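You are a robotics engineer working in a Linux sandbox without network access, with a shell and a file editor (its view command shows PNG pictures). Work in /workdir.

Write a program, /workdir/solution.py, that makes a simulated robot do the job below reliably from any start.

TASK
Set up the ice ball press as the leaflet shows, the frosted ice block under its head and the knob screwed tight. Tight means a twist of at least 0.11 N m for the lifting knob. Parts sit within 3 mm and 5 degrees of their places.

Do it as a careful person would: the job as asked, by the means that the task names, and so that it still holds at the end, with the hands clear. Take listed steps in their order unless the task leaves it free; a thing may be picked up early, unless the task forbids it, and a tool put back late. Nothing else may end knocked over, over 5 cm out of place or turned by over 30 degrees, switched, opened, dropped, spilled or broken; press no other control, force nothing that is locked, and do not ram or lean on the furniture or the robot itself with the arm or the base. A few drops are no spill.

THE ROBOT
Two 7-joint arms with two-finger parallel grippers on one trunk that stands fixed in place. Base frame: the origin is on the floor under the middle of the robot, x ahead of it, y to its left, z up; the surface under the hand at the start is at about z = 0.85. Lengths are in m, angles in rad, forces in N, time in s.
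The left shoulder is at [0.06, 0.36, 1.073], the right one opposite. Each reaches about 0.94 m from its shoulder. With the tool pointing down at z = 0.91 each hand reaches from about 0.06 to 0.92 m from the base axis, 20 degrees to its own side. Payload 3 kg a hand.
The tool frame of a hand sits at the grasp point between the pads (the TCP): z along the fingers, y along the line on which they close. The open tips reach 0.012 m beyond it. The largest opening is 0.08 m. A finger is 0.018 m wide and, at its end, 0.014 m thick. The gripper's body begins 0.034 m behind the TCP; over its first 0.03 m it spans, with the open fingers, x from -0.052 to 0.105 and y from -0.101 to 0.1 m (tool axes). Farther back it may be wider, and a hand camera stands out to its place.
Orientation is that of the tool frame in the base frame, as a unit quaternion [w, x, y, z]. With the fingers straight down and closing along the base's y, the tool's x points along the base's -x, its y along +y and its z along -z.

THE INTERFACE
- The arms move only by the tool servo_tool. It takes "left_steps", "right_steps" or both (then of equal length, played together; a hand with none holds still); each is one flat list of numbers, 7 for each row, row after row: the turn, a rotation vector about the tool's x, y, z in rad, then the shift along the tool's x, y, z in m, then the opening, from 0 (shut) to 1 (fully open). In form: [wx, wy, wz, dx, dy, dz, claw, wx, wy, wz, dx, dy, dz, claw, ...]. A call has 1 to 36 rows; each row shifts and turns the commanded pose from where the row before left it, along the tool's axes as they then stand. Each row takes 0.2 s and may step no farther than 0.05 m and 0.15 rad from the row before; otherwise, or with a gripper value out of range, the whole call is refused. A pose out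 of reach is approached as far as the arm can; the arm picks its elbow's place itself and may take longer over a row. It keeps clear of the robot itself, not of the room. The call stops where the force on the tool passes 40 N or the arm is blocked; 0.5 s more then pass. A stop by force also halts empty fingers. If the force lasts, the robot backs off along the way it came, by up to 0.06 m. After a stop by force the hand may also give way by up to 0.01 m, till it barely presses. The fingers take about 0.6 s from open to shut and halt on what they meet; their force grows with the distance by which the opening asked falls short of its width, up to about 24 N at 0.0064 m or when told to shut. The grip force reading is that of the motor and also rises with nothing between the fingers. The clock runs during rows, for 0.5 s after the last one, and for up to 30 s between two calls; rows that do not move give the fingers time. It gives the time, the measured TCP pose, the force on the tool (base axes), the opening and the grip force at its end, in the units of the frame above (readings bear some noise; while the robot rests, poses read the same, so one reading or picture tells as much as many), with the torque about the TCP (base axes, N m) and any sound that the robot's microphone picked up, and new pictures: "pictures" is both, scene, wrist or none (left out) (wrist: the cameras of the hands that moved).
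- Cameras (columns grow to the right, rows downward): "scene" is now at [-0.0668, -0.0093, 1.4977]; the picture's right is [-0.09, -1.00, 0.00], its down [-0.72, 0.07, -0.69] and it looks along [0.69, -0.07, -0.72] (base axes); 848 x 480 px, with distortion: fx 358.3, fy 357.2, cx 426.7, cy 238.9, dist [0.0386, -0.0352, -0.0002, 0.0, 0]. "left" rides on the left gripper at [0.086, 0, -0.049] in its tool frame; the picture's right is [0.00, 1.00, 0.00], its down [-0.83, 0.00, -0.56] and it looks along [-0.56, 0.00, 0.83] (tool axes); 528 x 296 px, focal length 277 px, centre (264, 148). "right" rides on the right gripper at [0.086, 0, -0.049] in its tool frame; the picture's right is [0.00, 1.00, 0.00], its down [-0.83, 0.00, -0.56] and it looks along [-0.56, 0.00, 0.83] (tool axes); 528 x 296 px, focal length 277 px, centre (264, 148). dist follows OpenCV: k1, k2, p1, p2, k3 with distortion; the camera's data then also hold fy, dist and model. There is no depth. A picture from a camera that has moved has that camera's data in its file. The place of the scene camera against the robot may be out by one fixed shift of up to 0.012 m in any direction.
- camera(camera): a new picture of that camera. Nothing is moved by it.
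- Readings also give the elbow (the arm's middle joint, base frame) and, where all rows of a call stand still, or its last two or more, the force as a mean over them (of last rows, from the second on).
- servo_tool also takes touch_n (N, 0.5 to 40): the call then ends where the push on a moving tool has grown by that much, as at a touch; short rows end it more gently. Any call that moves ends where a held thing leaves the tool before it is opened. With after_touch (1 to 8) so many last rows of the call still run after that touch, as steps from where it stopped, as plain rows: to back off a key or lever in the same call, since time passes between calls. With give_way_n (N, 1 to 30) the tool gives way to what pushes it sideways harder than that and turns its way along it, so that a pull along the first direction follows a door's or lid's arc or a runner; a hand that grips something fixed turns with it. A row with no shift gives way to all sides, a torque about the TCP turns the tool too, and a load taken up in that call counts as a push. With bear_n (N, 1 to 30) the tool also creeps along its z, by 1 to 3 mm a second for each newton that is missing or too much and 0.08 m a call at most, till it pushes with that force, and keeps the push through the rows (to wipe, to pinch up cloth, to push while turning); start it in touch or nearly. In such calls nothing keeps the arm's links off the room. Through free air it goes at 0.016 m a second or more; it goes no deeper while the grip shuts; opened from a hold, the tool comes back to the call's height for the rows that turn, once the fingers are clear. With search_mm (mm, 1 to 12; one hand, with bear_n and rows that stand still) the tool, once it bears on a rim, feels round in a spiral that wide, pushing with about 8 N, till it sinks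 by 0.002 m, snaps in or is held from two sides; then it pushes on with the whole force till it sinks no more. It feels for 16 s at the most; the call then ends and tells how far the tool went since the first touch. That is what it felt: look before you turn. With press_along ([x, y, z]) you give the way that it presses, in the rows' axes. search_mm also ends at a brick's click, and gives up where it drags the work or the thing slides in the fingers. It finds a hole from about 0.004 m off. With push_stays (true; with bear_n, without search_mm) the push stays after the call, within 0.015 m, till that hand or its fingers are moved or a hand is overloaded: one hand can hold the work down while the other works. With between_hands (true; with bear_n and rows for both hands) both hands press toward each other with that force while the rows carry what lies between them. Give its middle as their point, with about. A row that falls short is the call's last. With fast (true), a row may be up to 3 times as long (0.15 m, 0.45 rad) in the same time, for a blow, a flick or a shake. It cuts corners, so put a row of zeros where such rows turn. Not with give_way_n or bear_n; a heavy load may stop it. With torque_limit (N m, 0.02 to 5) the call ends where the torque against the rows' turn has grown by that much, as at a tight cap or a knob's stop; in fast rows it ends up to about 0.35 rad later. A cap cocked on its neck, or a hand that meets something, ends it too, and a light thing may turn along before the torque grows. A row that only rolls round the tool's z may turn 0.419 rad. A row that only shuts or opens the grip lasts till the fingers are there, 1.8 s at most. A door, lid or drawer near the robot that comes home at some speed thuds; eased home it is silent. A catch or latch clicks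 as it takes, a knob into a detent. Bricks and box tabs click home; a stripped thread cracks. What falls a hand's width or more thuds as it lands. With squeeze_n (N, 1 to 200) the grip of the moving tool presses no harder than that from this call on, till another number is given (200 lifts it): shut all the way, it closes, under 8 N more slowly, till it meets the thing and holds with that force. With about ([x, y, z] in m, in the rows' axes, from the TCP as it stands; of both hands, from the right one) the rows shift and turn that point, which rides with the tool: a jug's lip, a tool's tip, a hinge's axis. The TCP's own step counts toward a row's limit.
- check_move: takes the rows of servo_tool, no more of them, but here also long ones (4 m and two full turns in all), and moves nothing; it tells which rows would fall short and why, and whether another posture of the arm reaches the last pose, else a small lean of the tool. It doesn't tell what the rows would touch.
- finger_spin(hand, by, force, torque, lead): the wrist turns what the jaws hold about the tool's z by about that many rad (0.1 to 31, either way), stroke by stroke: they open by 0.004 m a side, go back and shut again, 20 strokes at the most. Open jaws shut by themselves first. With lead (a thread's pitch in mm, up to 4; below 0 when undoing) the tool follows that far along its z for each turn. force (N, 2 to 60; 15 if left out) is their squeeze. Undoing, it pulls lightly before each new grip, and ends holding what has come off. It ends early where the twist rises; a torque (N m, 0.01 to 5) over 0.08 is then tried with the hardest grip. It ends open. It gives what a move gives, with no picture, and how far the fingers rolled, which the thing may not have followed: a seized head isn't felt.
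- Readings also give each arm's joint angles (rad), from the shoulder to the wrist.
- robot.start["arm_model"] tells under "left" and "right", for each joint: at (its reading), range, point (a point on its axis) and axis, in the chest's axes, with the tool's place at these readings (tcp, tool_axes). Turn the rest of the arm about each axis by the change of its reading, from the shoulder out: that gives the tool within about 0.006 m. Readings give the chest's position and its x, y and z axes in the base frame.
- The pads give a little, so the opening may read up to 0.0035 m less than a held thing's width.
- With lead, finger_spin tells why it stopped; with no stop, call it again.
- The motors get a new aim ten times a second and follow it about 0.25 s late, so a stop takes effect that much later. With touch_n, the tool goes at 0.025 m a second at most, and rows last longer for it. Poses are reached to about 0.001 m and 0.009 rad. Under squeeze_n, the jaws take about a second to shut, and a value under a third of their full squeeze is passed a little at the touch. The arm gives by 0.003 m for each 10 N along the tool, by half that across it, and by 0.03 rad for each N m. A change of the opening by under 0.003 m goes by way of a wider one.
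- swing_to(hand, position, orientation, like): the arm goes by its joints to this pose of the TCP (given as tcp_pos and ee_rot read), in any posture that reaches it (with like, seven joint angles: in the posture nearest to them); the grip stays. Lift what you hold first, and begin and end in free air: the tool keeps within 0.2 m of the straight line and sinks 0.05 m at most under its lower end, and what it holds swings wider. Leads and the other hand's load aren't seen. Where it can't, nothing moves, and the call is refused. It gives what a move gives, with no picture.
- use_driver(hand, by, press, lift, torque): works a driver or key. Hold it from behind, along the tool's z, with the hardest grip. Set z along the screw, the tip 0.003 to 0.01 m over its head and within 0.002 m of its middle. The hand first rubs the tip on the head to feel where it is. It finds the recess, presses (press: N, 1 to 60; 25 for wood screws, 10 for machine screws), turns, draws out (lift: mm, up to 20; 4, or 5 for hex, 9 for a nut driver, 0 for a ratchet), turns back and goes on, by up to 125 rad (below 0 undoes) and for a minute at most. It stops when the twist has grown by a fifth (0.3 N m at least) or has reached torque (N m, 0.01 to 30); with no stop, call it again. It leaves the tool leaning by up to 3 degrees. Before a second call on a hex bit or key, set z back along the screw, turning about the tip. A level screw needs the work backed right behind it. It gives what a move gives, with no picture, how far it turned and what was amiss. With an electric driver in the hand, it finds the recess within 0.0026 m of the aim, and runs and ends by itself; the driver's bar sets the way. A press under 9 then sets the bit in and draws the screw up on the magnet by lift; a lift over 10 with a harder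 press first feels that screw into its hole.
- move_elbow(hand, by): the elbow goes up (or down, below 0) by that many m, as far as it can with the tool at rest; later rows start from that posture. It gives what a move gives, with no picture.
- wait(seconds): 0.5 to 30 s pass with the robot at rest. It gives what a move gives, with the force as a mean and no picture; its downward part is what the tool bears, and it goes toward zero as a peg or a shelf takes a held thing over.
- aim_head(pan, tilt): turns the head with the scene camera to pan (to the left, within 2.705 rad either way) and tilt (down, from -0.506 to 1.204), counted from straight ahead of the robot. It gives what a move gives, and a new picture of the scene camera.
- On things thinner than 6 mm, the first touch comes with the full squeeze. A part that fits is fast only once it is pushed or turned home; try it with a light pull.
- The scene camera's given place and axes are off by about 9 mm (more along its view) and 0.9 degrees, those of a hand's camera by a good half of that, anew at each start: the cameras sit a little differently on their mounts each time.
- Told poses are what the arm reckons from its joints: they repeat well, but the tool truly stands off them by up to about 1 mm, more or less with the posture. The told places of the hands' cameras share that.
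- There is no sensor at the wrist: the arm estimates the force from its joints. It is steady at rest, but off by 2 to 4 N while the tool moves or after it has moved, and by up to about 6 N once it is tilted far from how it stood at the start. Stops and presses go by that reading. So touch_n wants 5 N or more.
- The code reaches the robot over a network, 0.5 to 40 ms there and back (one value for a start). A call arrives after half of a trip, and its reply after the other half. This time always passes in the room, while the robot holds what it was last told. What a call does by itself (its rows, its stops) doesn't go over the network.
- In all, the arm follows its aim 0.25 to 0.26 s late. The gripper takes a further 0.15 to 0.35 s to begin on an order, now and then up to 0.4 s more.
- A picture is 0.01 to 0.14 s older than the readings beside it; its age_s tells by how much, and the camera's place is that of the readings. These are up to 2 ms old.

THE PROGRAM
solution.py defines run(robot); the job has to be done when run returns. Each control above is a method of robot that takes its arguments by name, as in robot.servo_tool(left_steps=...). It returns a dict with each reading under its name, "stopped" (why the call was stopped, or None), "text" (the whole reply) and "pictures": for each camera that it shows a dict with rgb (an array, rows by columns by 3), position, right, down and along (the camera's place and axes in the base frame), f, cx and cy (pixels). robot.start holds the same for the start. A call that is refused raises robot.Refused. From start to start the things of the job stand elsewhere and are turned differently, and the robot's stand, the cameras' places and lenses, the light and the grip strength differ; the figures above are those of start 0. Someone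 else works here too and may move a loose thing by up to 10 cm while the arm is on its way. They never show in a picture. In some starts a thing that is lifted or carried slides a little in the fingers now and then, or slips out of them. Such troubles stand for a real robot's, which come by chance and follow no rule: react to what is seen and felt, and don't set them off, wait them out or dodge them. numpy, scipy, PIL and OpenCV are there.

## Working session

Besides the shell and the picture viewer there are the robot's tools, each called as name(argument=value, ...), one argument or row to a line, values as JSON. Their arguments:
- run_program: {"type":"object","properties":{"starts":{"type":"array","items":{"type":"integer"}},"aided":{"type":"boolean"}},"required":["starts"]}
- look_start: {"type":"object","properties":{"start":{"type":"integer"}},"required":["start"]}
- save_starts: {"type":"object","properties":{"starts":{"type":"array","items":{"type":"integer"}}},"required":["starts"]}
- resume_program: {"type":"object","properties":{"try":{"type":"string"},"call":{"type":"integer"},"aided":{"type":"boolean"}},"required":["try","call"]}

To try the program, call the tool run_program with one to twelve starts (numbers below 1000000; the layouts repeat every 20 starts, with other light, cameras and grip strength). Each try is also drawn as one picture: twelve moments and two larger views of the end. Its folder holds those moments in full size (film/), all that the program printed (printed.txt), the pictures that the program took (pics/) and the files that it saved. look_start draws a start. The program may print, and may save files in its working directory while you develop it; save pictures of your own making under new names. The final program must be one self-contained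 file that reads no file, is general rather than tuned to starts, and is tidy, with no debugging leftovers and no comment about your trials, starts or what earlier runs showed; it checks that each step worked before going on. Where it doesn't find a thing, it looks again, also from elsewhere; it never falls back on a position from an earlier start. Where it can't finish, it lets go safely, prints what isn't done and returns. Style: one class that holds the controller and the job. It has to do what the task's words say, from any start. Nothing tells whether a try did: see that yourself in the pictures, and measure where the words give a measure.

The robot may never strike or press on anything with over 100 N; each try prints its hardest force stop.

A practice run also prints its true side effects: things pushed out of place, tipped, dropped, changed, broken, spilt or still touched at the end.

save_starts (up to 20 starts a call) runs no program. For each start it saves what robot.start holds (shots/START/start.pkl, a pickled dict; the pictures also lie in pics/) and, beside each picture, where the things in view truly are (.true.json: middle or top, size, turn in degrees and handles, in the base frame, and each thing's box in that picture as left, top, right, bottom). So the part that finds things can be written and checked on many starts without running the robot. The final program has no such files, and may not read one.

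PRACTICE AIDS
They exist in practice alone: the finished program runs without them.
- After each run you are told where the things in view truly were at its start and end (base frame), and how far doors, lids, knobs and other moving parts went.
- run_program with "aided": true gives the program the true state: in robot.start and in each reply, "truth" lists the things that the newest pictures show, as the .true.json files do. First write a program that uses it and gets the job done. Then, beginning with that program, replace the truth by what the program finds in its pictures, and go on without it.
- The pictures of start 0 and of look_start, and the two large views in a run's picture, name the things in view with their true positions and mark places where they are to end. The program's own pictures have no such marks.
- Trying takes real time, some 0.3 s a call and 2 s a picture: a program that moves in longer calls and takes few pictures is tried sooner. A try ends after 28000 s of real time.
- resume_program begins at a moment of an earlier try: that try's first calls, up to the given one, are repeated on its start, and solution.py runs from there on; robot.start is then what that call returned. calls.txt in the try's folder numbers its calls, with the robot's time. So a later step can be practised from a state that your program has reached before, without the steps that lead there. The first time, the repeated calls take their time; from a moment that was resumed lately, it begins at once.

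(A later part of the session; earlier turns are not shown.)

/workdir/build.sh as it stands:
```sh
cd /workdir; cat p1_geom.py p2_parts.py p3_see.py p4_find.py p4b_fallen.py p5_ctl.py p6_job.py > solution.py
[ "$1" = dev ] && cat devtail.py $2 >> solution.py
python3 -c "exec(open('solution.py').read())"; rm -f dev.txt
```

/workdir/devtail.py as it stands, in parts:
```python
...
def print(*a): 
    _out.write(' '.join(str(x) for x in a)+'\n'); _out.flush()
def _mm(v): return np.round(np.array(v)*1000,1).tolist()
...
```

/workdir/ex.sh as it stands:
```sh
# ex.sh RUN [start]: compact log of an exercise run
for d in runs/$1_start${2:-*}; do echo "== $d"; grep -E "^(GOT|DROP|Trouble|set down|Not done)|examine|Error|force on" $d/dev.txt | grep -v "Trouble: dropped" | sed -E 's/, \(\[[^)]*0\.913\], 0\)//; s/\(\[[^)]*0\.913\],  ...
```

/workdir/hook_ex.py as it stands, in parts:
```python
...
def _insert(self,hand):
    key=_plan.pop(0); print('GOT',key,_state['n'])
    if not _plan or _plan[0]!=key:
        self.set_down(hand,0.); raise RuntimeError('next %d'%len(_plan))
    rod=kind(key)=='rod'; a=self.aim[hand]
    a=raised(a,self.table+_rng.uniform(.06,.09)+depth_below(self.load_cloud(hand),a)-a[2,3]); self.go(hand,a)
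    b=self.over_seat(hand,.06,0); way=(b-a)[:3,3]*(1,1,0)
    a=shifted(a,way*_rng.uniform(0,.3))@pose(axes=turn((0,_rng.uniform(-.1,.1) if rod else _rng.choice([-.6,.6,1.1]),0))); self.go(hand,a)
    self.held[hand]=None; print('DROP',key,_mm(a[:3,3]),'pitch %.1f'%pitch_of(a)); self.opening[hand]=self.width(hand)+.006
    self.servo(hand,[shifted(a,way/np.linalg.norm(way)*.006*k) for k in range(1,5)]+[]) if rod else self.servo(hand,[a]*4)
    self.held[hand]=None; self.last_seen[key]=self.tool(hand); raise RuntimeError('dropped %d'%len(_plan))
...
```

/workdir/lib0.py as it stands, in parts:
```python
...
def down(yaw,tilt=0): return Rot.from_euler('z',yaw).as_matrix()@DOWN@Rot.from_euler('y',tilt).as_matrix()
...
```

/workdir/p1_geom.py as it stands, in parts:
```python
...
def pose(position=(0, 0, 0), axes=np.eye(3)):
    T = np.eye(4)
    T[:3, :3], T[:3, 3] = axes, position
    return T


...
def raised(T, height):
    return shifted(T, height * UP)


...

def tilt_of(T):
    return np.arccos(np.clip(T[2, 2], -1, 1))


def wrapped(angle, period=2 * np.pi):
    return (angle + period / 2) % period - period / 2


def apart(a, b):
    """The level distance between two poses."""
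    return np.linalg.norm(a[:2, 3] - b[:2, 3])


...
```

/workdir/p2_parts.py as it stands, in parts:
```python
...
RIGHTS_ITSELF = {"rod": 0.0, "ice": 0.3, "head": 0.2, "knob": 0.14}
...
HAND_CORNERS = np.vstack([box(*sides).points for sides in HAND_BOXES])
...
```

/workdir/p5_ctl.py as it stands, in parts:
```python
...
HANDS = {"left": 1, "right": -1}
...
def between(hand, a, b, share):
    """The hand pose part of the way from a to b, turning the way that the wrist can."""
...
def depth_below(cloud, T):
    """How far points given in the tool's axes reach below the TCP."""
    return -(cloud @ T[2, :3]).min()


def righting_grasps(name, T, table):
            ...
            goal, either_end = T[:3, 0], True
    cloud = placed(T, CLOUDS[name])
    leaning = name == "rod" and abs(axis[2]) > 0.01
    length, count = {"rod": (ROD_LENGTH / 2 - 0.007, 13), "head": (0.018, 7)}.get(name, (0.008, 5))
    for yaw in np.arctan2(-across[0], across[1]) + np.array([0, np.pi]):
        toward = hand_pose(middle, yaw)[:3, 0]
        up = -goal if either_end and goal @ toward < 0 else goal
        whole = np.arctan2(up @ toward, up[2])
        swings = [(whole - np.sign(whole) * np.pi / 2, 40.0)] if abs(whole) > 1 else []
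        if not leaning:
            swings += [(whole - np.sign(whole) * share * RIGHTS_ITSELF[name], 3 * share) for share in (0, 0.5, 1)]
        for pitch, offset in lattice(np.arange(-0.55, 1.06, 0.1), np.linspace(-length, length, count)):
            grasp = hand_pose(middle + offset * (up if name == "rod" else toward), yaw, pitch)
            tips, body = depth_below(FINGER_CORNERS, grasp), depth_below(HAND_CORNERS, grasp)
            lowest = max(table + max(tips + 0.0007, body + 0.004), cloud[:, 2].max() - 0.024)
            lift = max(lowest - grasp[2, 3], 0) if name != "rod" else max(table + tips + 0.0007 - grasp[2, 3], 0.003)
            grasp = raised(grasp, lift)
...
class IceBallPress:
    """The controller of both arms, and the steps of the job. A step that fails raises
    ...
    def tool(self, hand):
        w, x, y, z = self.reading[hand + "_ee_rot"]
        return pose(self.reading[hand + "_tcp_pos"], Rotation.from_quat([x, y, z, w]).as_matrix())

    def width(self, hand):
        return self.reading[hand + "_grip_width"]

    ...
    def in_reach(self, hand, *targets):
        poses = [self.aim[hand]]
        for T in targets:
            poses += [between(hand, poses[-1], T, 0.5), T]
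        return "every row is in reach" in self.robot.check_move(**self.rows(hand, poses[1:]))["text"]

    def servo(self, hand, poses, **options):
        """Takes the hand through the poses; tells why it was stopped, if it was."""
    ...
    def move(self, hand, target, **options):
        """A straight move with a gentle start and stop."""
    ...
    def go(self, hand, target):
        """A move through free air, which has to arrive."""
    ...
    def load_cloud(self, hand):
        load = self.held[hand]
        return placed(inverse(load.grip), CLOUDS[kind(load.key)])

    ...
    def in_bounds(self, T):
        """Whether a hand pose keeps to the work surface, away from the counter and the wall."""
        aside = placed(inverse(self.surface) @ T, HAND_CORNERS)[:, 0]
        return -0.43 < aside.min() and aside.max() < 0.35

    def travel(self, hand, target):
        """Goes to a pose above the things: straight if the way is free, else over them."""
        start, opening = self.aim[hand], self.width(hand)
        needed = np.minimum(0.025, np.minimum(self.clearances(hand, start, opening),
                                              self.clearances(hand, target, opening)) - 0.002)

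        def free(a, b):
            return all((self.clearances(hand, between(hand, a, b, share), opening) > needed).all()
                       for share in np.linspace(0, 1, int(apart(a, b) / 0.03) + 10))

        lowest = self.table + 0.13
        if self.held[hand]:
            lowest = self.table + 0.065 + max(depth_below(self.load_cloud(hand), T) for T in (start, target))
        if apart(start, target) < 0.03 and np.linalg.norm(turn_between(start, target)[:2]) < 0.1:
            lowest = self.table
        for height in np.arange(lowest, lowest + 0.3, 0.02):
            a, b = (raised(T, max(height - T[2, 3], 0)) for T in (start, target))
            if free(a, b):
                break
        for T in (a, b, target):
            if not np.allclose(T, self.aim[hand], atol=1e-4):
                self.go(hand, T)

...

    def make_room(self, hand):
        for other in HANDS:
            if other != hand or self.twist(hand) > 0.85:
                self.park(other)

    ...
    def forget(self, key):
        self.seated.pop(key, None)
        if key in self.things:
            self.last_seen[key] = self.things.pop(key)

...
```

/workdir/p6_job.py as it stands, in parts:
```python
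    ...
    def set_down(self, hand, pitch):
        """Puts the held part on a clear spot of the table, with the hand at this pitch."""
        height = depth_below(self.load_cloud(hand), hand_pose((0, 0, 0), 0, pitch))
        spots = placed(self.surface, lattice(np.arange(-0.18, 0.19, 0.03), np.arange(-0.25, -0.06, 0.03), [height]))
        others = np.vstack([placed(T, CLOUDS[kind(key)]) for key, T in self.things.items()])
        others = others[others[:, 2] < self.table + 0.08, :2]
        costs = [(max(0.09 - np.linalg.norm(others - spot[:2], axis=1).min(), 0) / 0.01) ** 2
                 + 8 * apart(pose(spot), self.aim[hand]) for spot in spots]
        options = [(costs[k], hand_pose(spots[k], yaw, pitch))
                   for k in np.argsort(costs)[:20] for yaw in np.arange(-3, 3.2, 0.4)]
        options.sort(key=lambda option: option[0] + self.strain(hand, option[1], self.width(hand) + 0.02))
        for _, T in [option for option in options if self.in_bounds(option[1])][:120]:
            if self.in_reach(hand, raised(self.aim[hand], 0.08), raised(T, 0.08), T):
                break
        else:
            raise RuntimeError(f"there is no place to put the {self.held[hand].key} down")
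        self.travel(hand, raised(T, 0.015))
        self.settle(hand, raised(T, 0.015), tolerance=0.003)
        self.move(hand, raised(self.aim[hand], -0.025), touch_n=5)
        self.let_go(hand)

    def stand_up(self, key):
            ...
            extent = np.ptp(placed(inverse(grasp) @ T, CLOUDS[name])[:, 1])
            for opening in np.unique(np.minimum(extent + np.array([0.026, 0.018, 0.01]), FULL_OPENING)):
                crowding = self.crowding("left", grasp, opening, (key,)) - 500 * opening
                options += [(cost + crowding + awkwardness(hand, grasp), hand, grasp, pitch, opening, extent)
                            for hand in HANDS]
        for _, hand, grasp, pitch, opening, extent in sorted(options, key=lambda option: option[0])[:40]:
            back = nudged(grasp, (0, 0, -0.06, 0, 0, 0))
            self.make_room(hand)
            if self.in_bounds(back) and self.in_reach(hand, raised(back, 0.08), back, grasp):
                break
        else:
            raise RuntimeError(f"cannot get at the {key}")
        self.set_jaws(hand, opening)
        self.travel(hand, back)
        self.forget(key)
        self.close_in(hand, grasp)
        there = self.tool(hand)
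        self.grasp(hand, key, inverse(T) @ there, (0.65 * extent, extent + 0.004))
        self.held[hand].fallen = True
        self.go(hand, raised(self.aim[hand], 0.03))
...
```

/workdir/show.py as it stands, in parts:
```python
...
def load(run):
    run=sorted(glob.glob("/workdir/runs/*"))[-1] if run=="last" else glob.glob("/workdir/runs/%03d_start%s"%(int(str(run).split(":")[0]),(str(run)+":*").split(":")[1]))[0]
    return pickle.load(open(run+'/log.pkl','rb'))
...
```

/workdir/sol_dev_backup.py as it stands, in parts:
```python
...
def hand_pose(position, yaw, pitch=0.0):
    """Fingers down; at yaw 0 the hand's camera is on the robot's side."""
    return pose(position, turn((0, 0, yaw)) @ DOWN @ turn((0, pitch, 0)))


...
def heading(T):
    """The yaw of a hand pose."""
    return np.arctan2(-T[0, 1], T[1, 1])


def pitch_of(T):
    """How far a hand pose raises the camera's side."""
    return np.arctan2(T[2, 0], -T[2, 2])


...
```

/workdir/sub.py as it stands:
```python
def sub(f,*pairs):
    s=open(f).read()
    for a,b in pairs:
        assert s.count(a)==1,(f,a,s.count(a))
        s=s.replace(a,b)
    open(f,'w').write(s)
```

View /workdir/v/a.png

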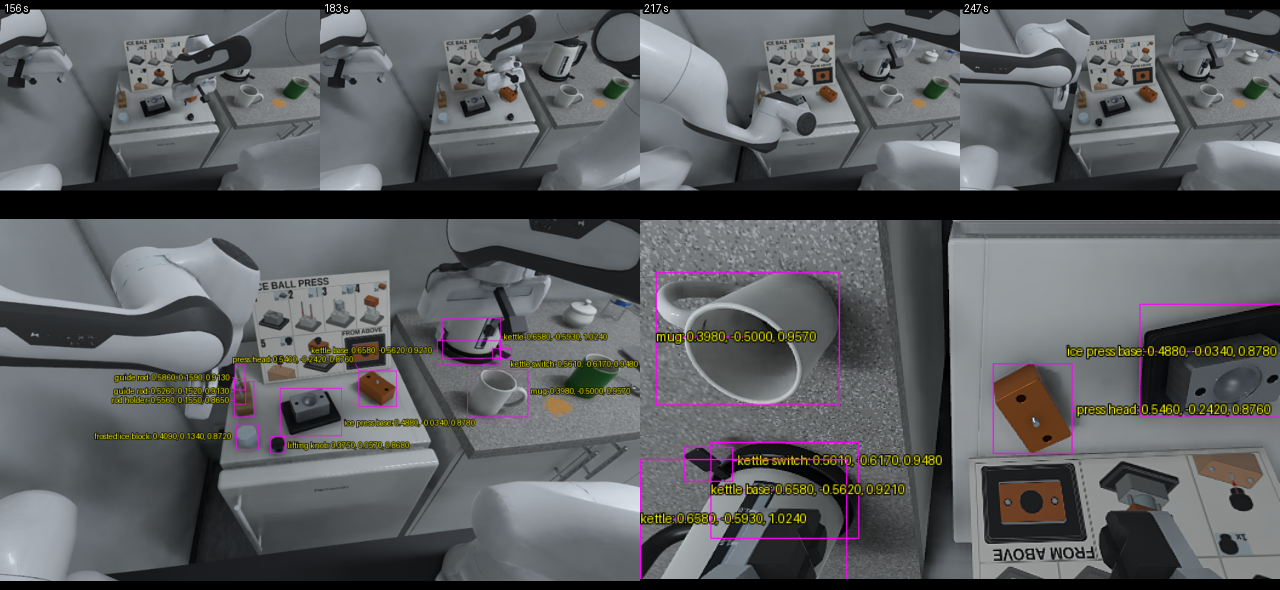

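```bash
cd /workdir && cat > h.py <<'E'

def run(robot):
    c=IceBallPress(robot); hand='left'; c.opening[hand]=c.width(hand)
    start=c.aim[hand]; print(_mm(start[:3,3]),heading(start),pitch_of(start))
    spot=hand_pose((0.38,0.33,1.17),0)
    show=lambda t:print(t,np.round(c.reading['left_elbow'],2),np.round(c.reading['left_joint angles'],1),c.reading.get('stopped'),c.reading['time'])
    show('start')
    for k in range(6):
        c.servo(hand,[between(hand,start,spot,(k+j/7)/6) for j in range(1,8)]); show('moved')
        if c.reading['left_elbow'][1]>.43:
            c.reading=robot.move_elbow(hand=hand,by=.15); show('  elbow'); print('   ',_mm((c.tool(hand)-c.aim[hand])[:3,3]),[x[:100] for x in c.reading['text'].split('\n') if not x.startswith(('left','right','chest','head','time'))])
E
sh build.sh dev h.py; python3 - <<'E'
import glob,pickle,numpy as np
for runs in ('02[78]','029','030'):
    E={'left':[],'right':[]}
    for d in glob.glob('/workdir/runs/%s*'%runs):
        for l in pickle.load(open(d+'/log.pkl','rb')):
            if l['hand'] in E: E[l['hand']].append([*l['read'][l['hand']+'_elbow'],l['read'][l['hand']+'_joint angles'][2]])
    for h in E:
        a=np.array(E[h]); print(runs,h,'y',np.percentile(a[:,1],[0,10,50,90,100]).round(2),'z',np.percentile(a[:,2],[0,10,50]).round(2),'j3',np.percentile(a[:,3],[0,10,90,100]).round(1))
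E
```

```text
02[78] left y [0.21 0.27 0.32 0.34 0.37] z [1.24 1.33 1.38] j3 [-0.2  0.3  0.6  1. ]
02[78] right y [-0.35 -0.33 -0.31 -0.25 -0.2 ] z [1.15 1.32 1.37] j3 [-0.1  0.1  0.5  0.9]
029 left y [0.19 0.3  0.33 0.37 0.43] z [1.21 1.35 1.39] j3 [-0.5 -0.   0.6  0.9]
029 right y [-0.36 -0.33 -0.31 -0.23 -0.17] z [1.19 1.29 1.36] j3 [-0.4  0.2  0.9  2.1]
030 left y [0.26 0.29 0.32 0.36 0.38] z [1.28 1.34 1.38] j3 [0.  0.2 0.8 1.2]
030 right y [-0.47 -0.35 -0.32 -0.29 -0.26] z [1.22 1.37 1.38] j3 [-1.1 -0.3  0.6  0.8]
```

resume_program(
  try="030_start31",
  call=243,
)

```text
start 31: the program crashed; ended at 234 s after 6 calls; force stops 0; side effects: none; picture: runs/031_start31/film.png
truly, at the start (base frame, m): ice press base middle [0.488, -0.034, 0.878], turned -77.0 degrees; guide rod middle [0.526, 0.152, 0.913], turned -83.0 degrees; guide rod middle [0.586, 0.159, 0.913], turned -83.0 degrees; frosted ice block middle [0.409, 0.134, 0.872], turned -153.0 degrees; press head middle [0.547, -0.241, 0.876], turned -147.0 degrees; lifting knob middle [0.424, -0.208, 0.865], turned 127.0 degrees; kettle lid middle [0.659, -0.565, 1.125], turned to -0.0 degrees (shut 0.0, open 82.0); mug middle [0.398, -0.5, 0.957], turned -120.0 degrees; kettle middle [0.658, -0.593, 1.024], turned -90.0 degrees; kettle base middle [0.658, -0.562, 0.921], turned -90.0 degrees; leaflet middle [0.731, -0.104, 0.983], turned -87.0 degrees; rod holder middle [0.556, 0.155, 0.865], turned -83.0 degrees; kettle switch middle [0.561, -0.617, 0.948], turned to 0.0 degrees (shut 0.0, open 14.0)
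truly, at the end (base frame, m): ice press base middle [0.488, -0.034, 0.878], turned -77.0 degrees; guide rod middle [0.526, 0.152, 0.913], turned -83.0 degrees; guide rod middle [0.586, 0.159, 0.913], turned -83.0 degrees; frosted ice block middle [0.409, 0.134, 0.872], turned -153.0 degrees; press head middle [0.546, -0.242, 0.876], turned -147.0 degrees; lifting knob middle [0.375, 0.057, 0.868], turned -79.0 degrees; rod holder middle [0.556, 0.155, 0.865], turned -83.0 degrees; mug middle [0.398, -0.5, 0.957], turned -120.0 degrees; kettle switch middle [0.561, -0.617, 0.948], turned to 0.0 degrees (shut 0.0, open 14.0); kettle middle [0.658, -0.593, 1.024], turned -90.0 degrees; kettle base middle [0.658, -0.562, 0.921], turned -90.0 degrees
truly, parts that move: kettle lid turns from 0 (shut) to 82 (open) degrees: -0 at the start, -0 to -0 on the way, -0 at the end; kettle switch turns from 0 (shut) to 14 (open) degrees: 0 at the start, 0 to 0 on the way, 0 at the end
Traceback (most recent call last):
  File "solution.py", line 1744, in run
    c.servo(hand,[between(hand,start,spot,(k+j/7)/6) for j in range(1,8)]); show('moved')
    ~~~~~~~^^^^^^^^^^^^^^^^^^^^^^^^^^^^^^^^^^^^^^^^^^^^^^^^^^^^^^^^^^^^^^^
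  File "solution.py", line 914, in servo
    self.reading = self.robot.servo_tool(**self.rows(hand, batch), **options)
                   ~~~~~~~~~~~~~~~~~~~~~^^^^^^^^^^^^^^^^^^^^^^^^^^^^^^^^^^^^^
Refused: row 1 steps farther than a row can; nothing moved
```

```bash
cd /workdir && cat $(ls -d runs/* | tail -1)/dev.txt | cut -c1-170
```

```text
[376.7, 56.6, 981.2] -2.9991434265150527 0.9724129560771404
start [0.14 0.4  1.39] [-1.3  0.4  2.3  2.7 -1.6  1.1 -0.8] None 226.0
moved [0.14 0.42 1.38] [-1.3  0.4  2.3  2.6 -1.2  1.4 -0.8] None 228.0
moved [0.14 0.45 1.38] [-1.3  0.5  2.3  2.5 -0.9  1.5 -0.6] None 229.9
  elbow [0.09 0.41 1.39] [-1.7  0.4  2.6  2.5 -0.7  1.4 -0.7] None 231.2
    [-0.6, 0.2, -0.6] []
moved [0.1  0.46 1.38] [-1.7  0.5  2.5  2.4 -0.6  1.6 -0.5] stopped in row 7 (left hand): the arm was blocked (forearm on something outside); the commanded pose is now th
  elbow [0.09 0.44 1.39] [-1.8  0.5  2.6  2.4 -0.6  1.5 -0.6] None 234.2
    [0.0, 0.0, -0.2] ['stops so far: 1']
```

```bash
cd /workdir && python3 - <<'E'
from sub import sub
sub('p1_geom.py',('''def tilt_of(T):''','''def unpitched(T):
    return hand_pose(T[:3, 3], heading(T))


def tilt_of(T):'''))
s=open('p5_ctl.py').read()
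a=s.index("        for height in np.arange(lowest, lowest + 0.3"); b=s.index("    def make_room(")
s=s[:a]+'''        # A steeply pitched hand would sweep the forearm round, so it turns with its fingers down.
        steep = (max(abs(pitch_of(start)), abs(pitch_of(target))) > 0.5
                 and abs(wrapped(heading(start) - heading(target))) > 0.5)
        for height in np.arange(lowest, lowest + 0.3, 0.02):
            a, b = (raised(T, max(height - T[2, 3], 0)) for T in (start, target))
            way = [a, unpitched(a), unpitched(b), b] if steep else [a, b]
            if all(map(free, way, way[1:])):
                break
        for T in way + [target]:
            if not np.allclose(T, self.aim[hand], atol=1e-4):
                self.go(hand, T)

    def twist(self, hand):
        """How far the upper arm has rolled; left to grow, that swings the elbow out."""
        return abs(self.reading[hand + "_joint angles"][2])

    def untwist(self, hand, position):
        """Swings an arm that is well above the things back to a plain posture."""
        self.reading = self.robot.swing_to(hand=hand, position=list(position), orientation=[0, 0, 1, 0],
                                           like=self.robot.start[hand + "_joint angles"])
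        self.aim[hand] = self.tool(hand)

    def park(self, hand):
        """Takes a hand up and aside."""
        spot = (0.38, 0.33 * HANDS[hand], 1.17)
        if self.twist(hand) > 1.3 and apart(self.aim[hand], pose(spot)) > 0.02:
            self.go(hand, raised(self.aim[hand], spot[2] - self.aim[hand][2, 3]))
            self.untwist(hand, (0.4, 0.18 * HANDS[hand], 1.2))
        if apart(self.aim[hand], pose(spot)) > 0.02:
            self.travel(hand, hand_pose(spot, 0))
        if self.twist(hand) > 0.45:
            self.untwist(hand, spot)

'''+s[b:]
s=s.replace("swings = [(whole - np.sign(whole) * np.pi / 2, 40.0)] if abs(whole) > 1 else []",
"swings = [(whole - np.sign(whole) * (np.pi / 2 - RIGHTS_ITSELF[name]), 40.0)] if abs(whole) > 1 else []")
open('p5_ctl.py','w').write(s)
sub('p6_job.py',
('''            if self.in_reach(hand, raised(self.aim[hand], 0.08), raised(T, 0.08), T):''',
'''            here, there = raised(self.aim[hand], 0.08), raised(T, 0.08)
            if self.in_reach(hand, here, unpitched(here), unpitched(there), there, T):'''),
('''            if self.in_bounds(back) and self.in_reach(hand, raised(back, 0.08), back, grasp):
                break
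        else:
''','''            if self.in_bounds(back) and self.in_reach(hand, unpitched(raised(back, 0.08)), back, grasp):
                break
        else:
            self.forget(key)
'''))
sub('hook_ex.py',("_rng.choice([-.6,.6,1.1])","_rng.choice([-.9,.9,1.2])"),("_rng.uniform(.06,.09)+depth_below(self.load_cloud(hand),a)-a[2,3]); self.go(hand,a)","_rng.uniform(.06,.09)+depth_below(self.load_cloud(hand),a)-a[2,3]); self.go(hand,a)"),
("    self.held[hand]=None; print('DROP',key,","""    if not rod:
        a=raised(a,self.table+.012+max(depth_below(self.load_cloud(hand),a),depth_below(HAND_CORNERS,a))-a[2,3]); self.move(hand,a,touch_n=6); a=self.aim[hand]
    self.held[hand]=None; print('DROP',key,"""))
E
sed "s/PLAN/['head']*3+['ice']*3+['knob']*4/" hook_ex.py > h.py; sh build.sh dev h.py
```

```text
(no output)
```

run_program(
  starts=[31,34],
  aided=true,
)

```text
start 31: the program ran to its end; ended at 1084 s after 793 calls; force stops 0; side effects: press knob on the floor; picture: runs/032_start31/film.png
truly, at the start (base frame, m): ice press base middle [0.488, -0.034, 0.878], turned -77.0 degrees; guide rod middle [0.526, 0.152, 0.913], turned -83.0 degrees; guide rod middle [0.586, 0.159, 0.913], turned -83.0 degrees; frosted ice block middle [0.409, 0.134, 0.872], turned -153.0 degrees; press head middle [0.547, -0.241, 0.876], turned -147.0 degrees; lifting knob middle [0.424, -0.208, 0.865], turned 127.0 degrees; kettle lid middle [0.659, -0.565, 1.125], turned to -0.0 degrees (shut 0.0, open 82.0); mug middle [0.398, -0.5, 0.957], turned -120.0 degrees; kettle middle [0.658, -0.593, 1.024], turned -90.0 degrees; kettle base middle [0.658, -0.562, 0.921], turned -90.0 degrees; leaflet middle [0.731, -0.104, 0.983], turned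 -87.0 degrees; rod holder middle [0.556, 0.155, 0.865], turned -83.0 degrees; kettle switch middle [0.561, -0.617, 0.948], turned to 0.0 degrees (shut 0.0, open 14.0)
truly, at the end (base frame, m): ice press base middle [0.488, -0.034, 0.878], turned -77.0 degrees; guide rod middle [0.526, 0.152, 0.913], turned -83.0 degrees; guide rod middle [0.586, 0.159, 0.913], turned -83.0 degrees; frosted ice block middle [0.57, -0.174, 0.872], turned 142.0 degrees; press head middle [0.486, -0.298, 0.876], turned 35.0 degrees; mug middle [0.398, -0.5, 0.957], turned -120.0 degrees; rod holder middle [0.556, 0.155, 0.865], turned -83.0 degrees; kettle switch middle [0.561, -0.617, 0.948], turned to 0.0 degrees (shut 0.0, open 14.0); kettle middle [0.658, -0.593, 1.024], turned -90.0 degrees; kettle base middle [0.658, -0.562, 0.921], turned -90.0 degrees
truly, parts that move: kettle lid turns from 0 (shut) to 82 (open) degrees: -0 at the start, -0 to -0 on the way, -0 at the end; kettle switch turns from 0 (shut) to 14 (open) degrees: 0 at the start, 0 to 0 on the way, 0 at the end; under counter fridge door turns from 0 (shut) to 112 (open) degrees: 0 at the start, 0 to 0 on the way, 0 at the end

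start 34: the program ran to its end; ended at 75 s after 56 calls; force stops 0; side effects: none; picture: runs/032_start34/film.png
truly, at the start (base frame, m): ice press base middle [0.457, -0.065, 0.878], turned 176.0 degrees; guide rod middle [0.479, 0.2, 0.913], turned -100.0 degrees; guide rod middle [0.538, 0.189, 0.913], turned -100.0 degrees; frosted ice block middle [0.518, 0.095, 0.872], turned -104.0 degrees; press head middle [0.416, -0.205, 0.876], turned 103.0 degrees; lifting knob middle [0.594, -0.044, 0.865], turned 96.0 degrees; kettle lid middle [0.659, -0.515, 1.125], turned to -0.0 degrees (shut 0.0, open 82.0); rod holder middle [0.508, 0.194, 0.865], turned -100.0 degrees; kettle middle [0.658, -0.543, 1.024], turned -90.0 degrees; mug middle [0.398, -0.45, 0.957], turned -120.0 degrees; kettle base middle [0.658, -0.512, 0.921], turned -90.0 degrees; kettle switch middle [0.562, -0.567, 0.948], turned to 0.0 degrees (shut 0.0, open 14.0); leaflet middle [0.749, -0.02, 0.983], turned -90.0 degrees
truly, at the end (base frame, m): ice press base middle [0.457, -0.065, 0.878], turned 176.0 degrees; guide rod middle [0.479, 0.2, 0.913], turned -100.0 degrees; guide rod middle [0.538, 0.189, 0.913], turned -100.0 degrees; frosted ice block middle [0.518, 0.095, 0.872], turned -104.0 degrees; press head middle [0.416, -0.205, 0.876], turned 103.0 degrees; lifting knob middle [0.594, -0.044, 0.865], turned 96.0 degrees; mug middle [0.398, -0.45, 0.957], turned -120.0 degrees; kettle switch middle [0.562, -0.567, 0.948], turned to 0.0 degrees (shut 0.0, open 14.0); leaflet middle [0.749, -0.02, 0.983], turned -90.0 degrees; kettle middle [0.658, -0.543, 1.024], turned -90.0 degrees; kettle base middle [0.658, -0.512, 0.921], turned -90.0 degrees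; rod holder middle [0.508, 0.194, 0.865], turned -100.0 degrees
truly, parts that move: kettle lid turns from 0 (shut) to 82 (open) degrees: -0 at the start, -0 to -0 on the way, -0 at the end; kettle switch turns from 0 (shut) to 14 (open) degrees: 0 at the start, 0 to 0 on the way, 0 at the end
```

```bash
cd /workdir && sh ex.sh 032 | cut -c1-115; grep -h -E "leant|swing" runs/032*/dev.txt | cut -c1-130 | head
```

```text
== runs/032_start31
GOT head 56
Trouble: the head slipped out of the fingers
#20  [547, -243, 873] -> err [0, -0, 1] -0.7 tilt 0.8/0 T [([0.548, -0.241, 0.876], 0)]
GOT head 98
DROP head [536, -200, 920] pitch 1.2
  x3 #34  [548, -167, 873] -> False T [([0.547, -0.198, 0.899], 90)]
#38  [519, -207, 873] -> err [-8, -5, 0] 87.7 tilt 90.0/90 T [([0.547, -0.198, 0.899], 90)]
set down right pitch 1.02 yaw 1.00 [516, -265, 963]
GOT head 218
set down right pitch 0.00 yaw 0.60 [486, -297, 966]
Trouble: next 7
GOT ice 248
Trouble: the ice slipped out of the fingers
#50  [412, 132, 873] -> err [0, -1, 0] 0.0 tilt 0.3/0 T [([0.41, 0.135, 0.872], 0)]
GOT ice 298
Trouble: the ice slipped out of the fingers
#58  [425, 120, 873] -> err [0, -0, 1] 0.0 tilt 90.2/90 T [([0.423, 0.123, 0.874], 90)]
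set down left pitch 0.92 yaw -3.00 [386, -123, 949]
GOT ice 377
set down right pitch 0.00 yaw 0.20 [569, -173, 965]
Trouble: next 4
GOT knob 416
DROP knob [425, -208, 927] pitch 1.2
  x5 #82  [283, 21, 873] -> False T [([-0.354, -0.18, 0.018], 95)]
Trouble: cannot find the knob
  x5 #100  [283, 21, 873] -> False T [([-0.354, -0.18, 0.018], 95)]
Trouble: cannot find the knob
  x4 #116  [284, 23, 873] -> False T [([-0.354, -0.18, 0.018], 95)]
Trouble: cannot find the knob
  x4 #132  [283, 20, 873] -> False T [([-0.354, -0.18, 0.018], 95)]
Trouble: cannot find the knob
Not done: the rod 1 is not in place; the rod 2 is not in place; the ice is not in place; the head is not in place; 
== runs/032_start34
Trouble: the left hand did not get through (None)
Trouble: the left hand did not get through (None)
Trouble: the left hand did not get through (None)
Trouble: the left hand did not get through (None)
Trouble: the left hand did not get through (None)
Not done: the rod 1 is not in place; the rod 2 is not in place; the ice is not in place; the head is not in place; 
  [100 servo_tool t=128.3] ['the right wrist leant on something, up to 8 N']
  [101 servo_tool t=130.6] ['the right wrist leant on something, up to 11 N']
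  [365 swing_to t=507.5] ['[-0.6 -0.9  0.5  2.5  0.4  1.5 -0.3]->[ 0.1 -0.8  0.   2.5  0.   1.4  0.1]']
  [552 swing_to t=756.4] ['[-0.6 -0.9  0.5  2.5  0.4  1.5 -0.3]->[ 0.1 -0.8 -0.   2.5 -0.   1.4  0.1]']
```

```bash
cd /workdir; head -14 runs/032_start34/dev.txt | cut -c1-220; sed -n 5,16p runs/032_start34/calls.txt | cut -c1-100
```

```text
#1 l sight base True 0.99 err [7.9, 6.2, -9.3] 0.3 tilt 0.4/0
#2 l sight base True 1.00 err [1.8, 10.2, -9.1] 0.4 tilt 0.6/0
#3 l sight base True 1.00 err [5.0, 5.9, -10.8] 0.2 tilt 0.4/0
#4 l sight base True 0.97 err [10.9, 2.5, -7.4] 0.3 tilt 0.5/0
#5 l sight base True 0.99 err [7.3, -3.9, -9.4] 0.3 tilt 0.3/0
calibrated left [-3.4, -1.1, -12.1] table 849.9 err [-0.5, 1.2, -0.1] 0.4 tilt 0.0/0
#6 r sight base True 1.00 err [-1.9, 1.4, 3.3] 0.7 tilt 0.1/0
#7 r sight base True 0.94 err [-1.0, 2.4, 3.8] 0.8 tilt 0.4/0
#8 r sight base True 0.98 err [-1.1, 1.4, 3.9] 0.8 tilt 0.4/0
#9 r sight base True 0.92 err [-2.8, 0.4, 2.9] 0.6 tilt 0.3/0
#10 r sight base True 1.00 err [-1.6, -0.3, 3.6] 0.7 tilt 0.1/0
calibrated right [-0.5, -1.4, 3.9] table 849.9 err [-0.3, 0.8, -0.1] 0.5 tilt 0.0/0
#11 r sight leaflet True 1.00 err [0.7, 2.1, -0.1] 0.4 tilt 0.0/0
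Trouble: the left hand did not get through (None)
5 9.3 s servo_tool
6 10.3 s wait
7 10.3 s camera
8 13.3 s servo_tool
9 14.3 s wait
10 14.3 s camera
11 17.5 s servo_tool
12 18.5 s wait
13 18.5 s camera
14 21.1 s servo_tool
15 22.1 s wait
16 22.1 s camera
```

```bash
cd /workdir && sed -n 15,20p runs/032_start34/dev.txt | cut -c1-200; sed -n 44,56p runs/032_start34/calls.txt | tr '\n' ';'; cat t18.py | head -20; python3 - <<'E'
import cv2
im=cv2.imread('runs/032_start34/film.png'); cv2.imwrite('v/a.png',im[400:990,:])
E
```

```text
Trouble: the left hand did not get through (None)
Trouble: the left hand did not get through (None)
Trouble: the left hand did not get through (None)
Trouble: the left hand did not get through (None)
Not done: the rod 1 is not in place; the rod 2 is not in place; the ice is not in place; the head is not in place; the knob is not in place; the knob is not tight
44 65.3 s servo_tool;45 66.3 s servo_tool;46 67.2 s servo_tool;47 68.0 s servo_tool;48 68.9 s servo_tool;49 69.6 s servo_tool;50 70.4 s servo_tool;51 71.3 s servo_tool;52 72.0 s servo_tool;53 72.8 s servo_tool;54 73.7 s servo_tool;55 74.5 s servo_tool;56 75.2 s servo_tool;exec(open('/workdir/show.py').read()); exec(open('p5_ctl.py').read()+open('p6_job.py').read())
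def ctl(l):
    c=IceBallPress.__new__(IceBallPress); c.things=dict(l['things']); c.table=c.things['base'][2,3]; c.held={h:None for h in HANDS}; c.spurned=[]; return c
if __name__=='__main__' and sys.argv[0].endswith('t18.py'):
    L=load('25:2'); l=L[17]; c=ctl(l); T=l['fits'][0][1]
    t0=time.time(); G=sorted(righting_grasps('rod',T,c.table),key=lambda o:o[0]); ch={}
    for o in G: ch.setdefault(o[1].tobytes(),o)
    O=sorted([(cost+c.strain(h,g,op)-500*op,h,g,p,op) for cost,g,p in ch.values() for h in HANDS for op in (.036,.028,.02)],key=lambda o:o[0]); print(len(O),time.time()-t0)
    for o in O[:40:6]:
        g=o[2]; print('%.1f'%o[0],o[1],'yaw %.2f p %.2f->%.2f'%(heading(g),pitch_of(g),o[3]),o[4],g[:3,3],c.clearances(o[1],g,o[4]).min().round(4),placed(inverse(c.things['leaflet'])@nudged(g,(0,0,-.06,0,0,0)),HAND_CORNERS)[:,0].min().round(3))
```

View /workdir/v/a.png

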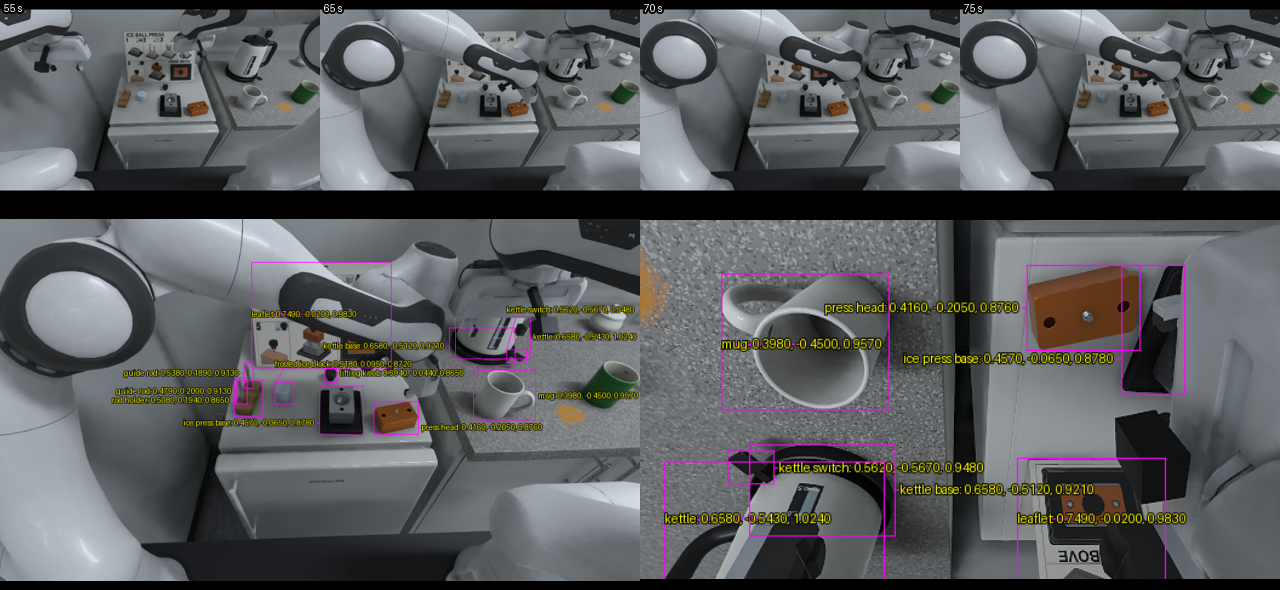

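```bash
cd /workdir && wc -l p*.py && cat build.sh
```

```text
   135 p1_geom.py
   119 p2_parts.py
   188 p3_see.py
   151 p4_find.py
   180 p4b_fallen.py
   526 p5_ctl.py
   502 p5_v2.py
   386 p6_job.py
  2187 total
cd /workdir; cat p1_geom.py p2_parts.py p3_see.py p4_find.py p4b_fallen.py p5_ctl.py p6_job.py > solution.py
[ "$1" = dev ] && cat devtail.py $2 >> solution.py
python3 -c "exec(open('solution.py').read())"; rm -f dev.txt
```

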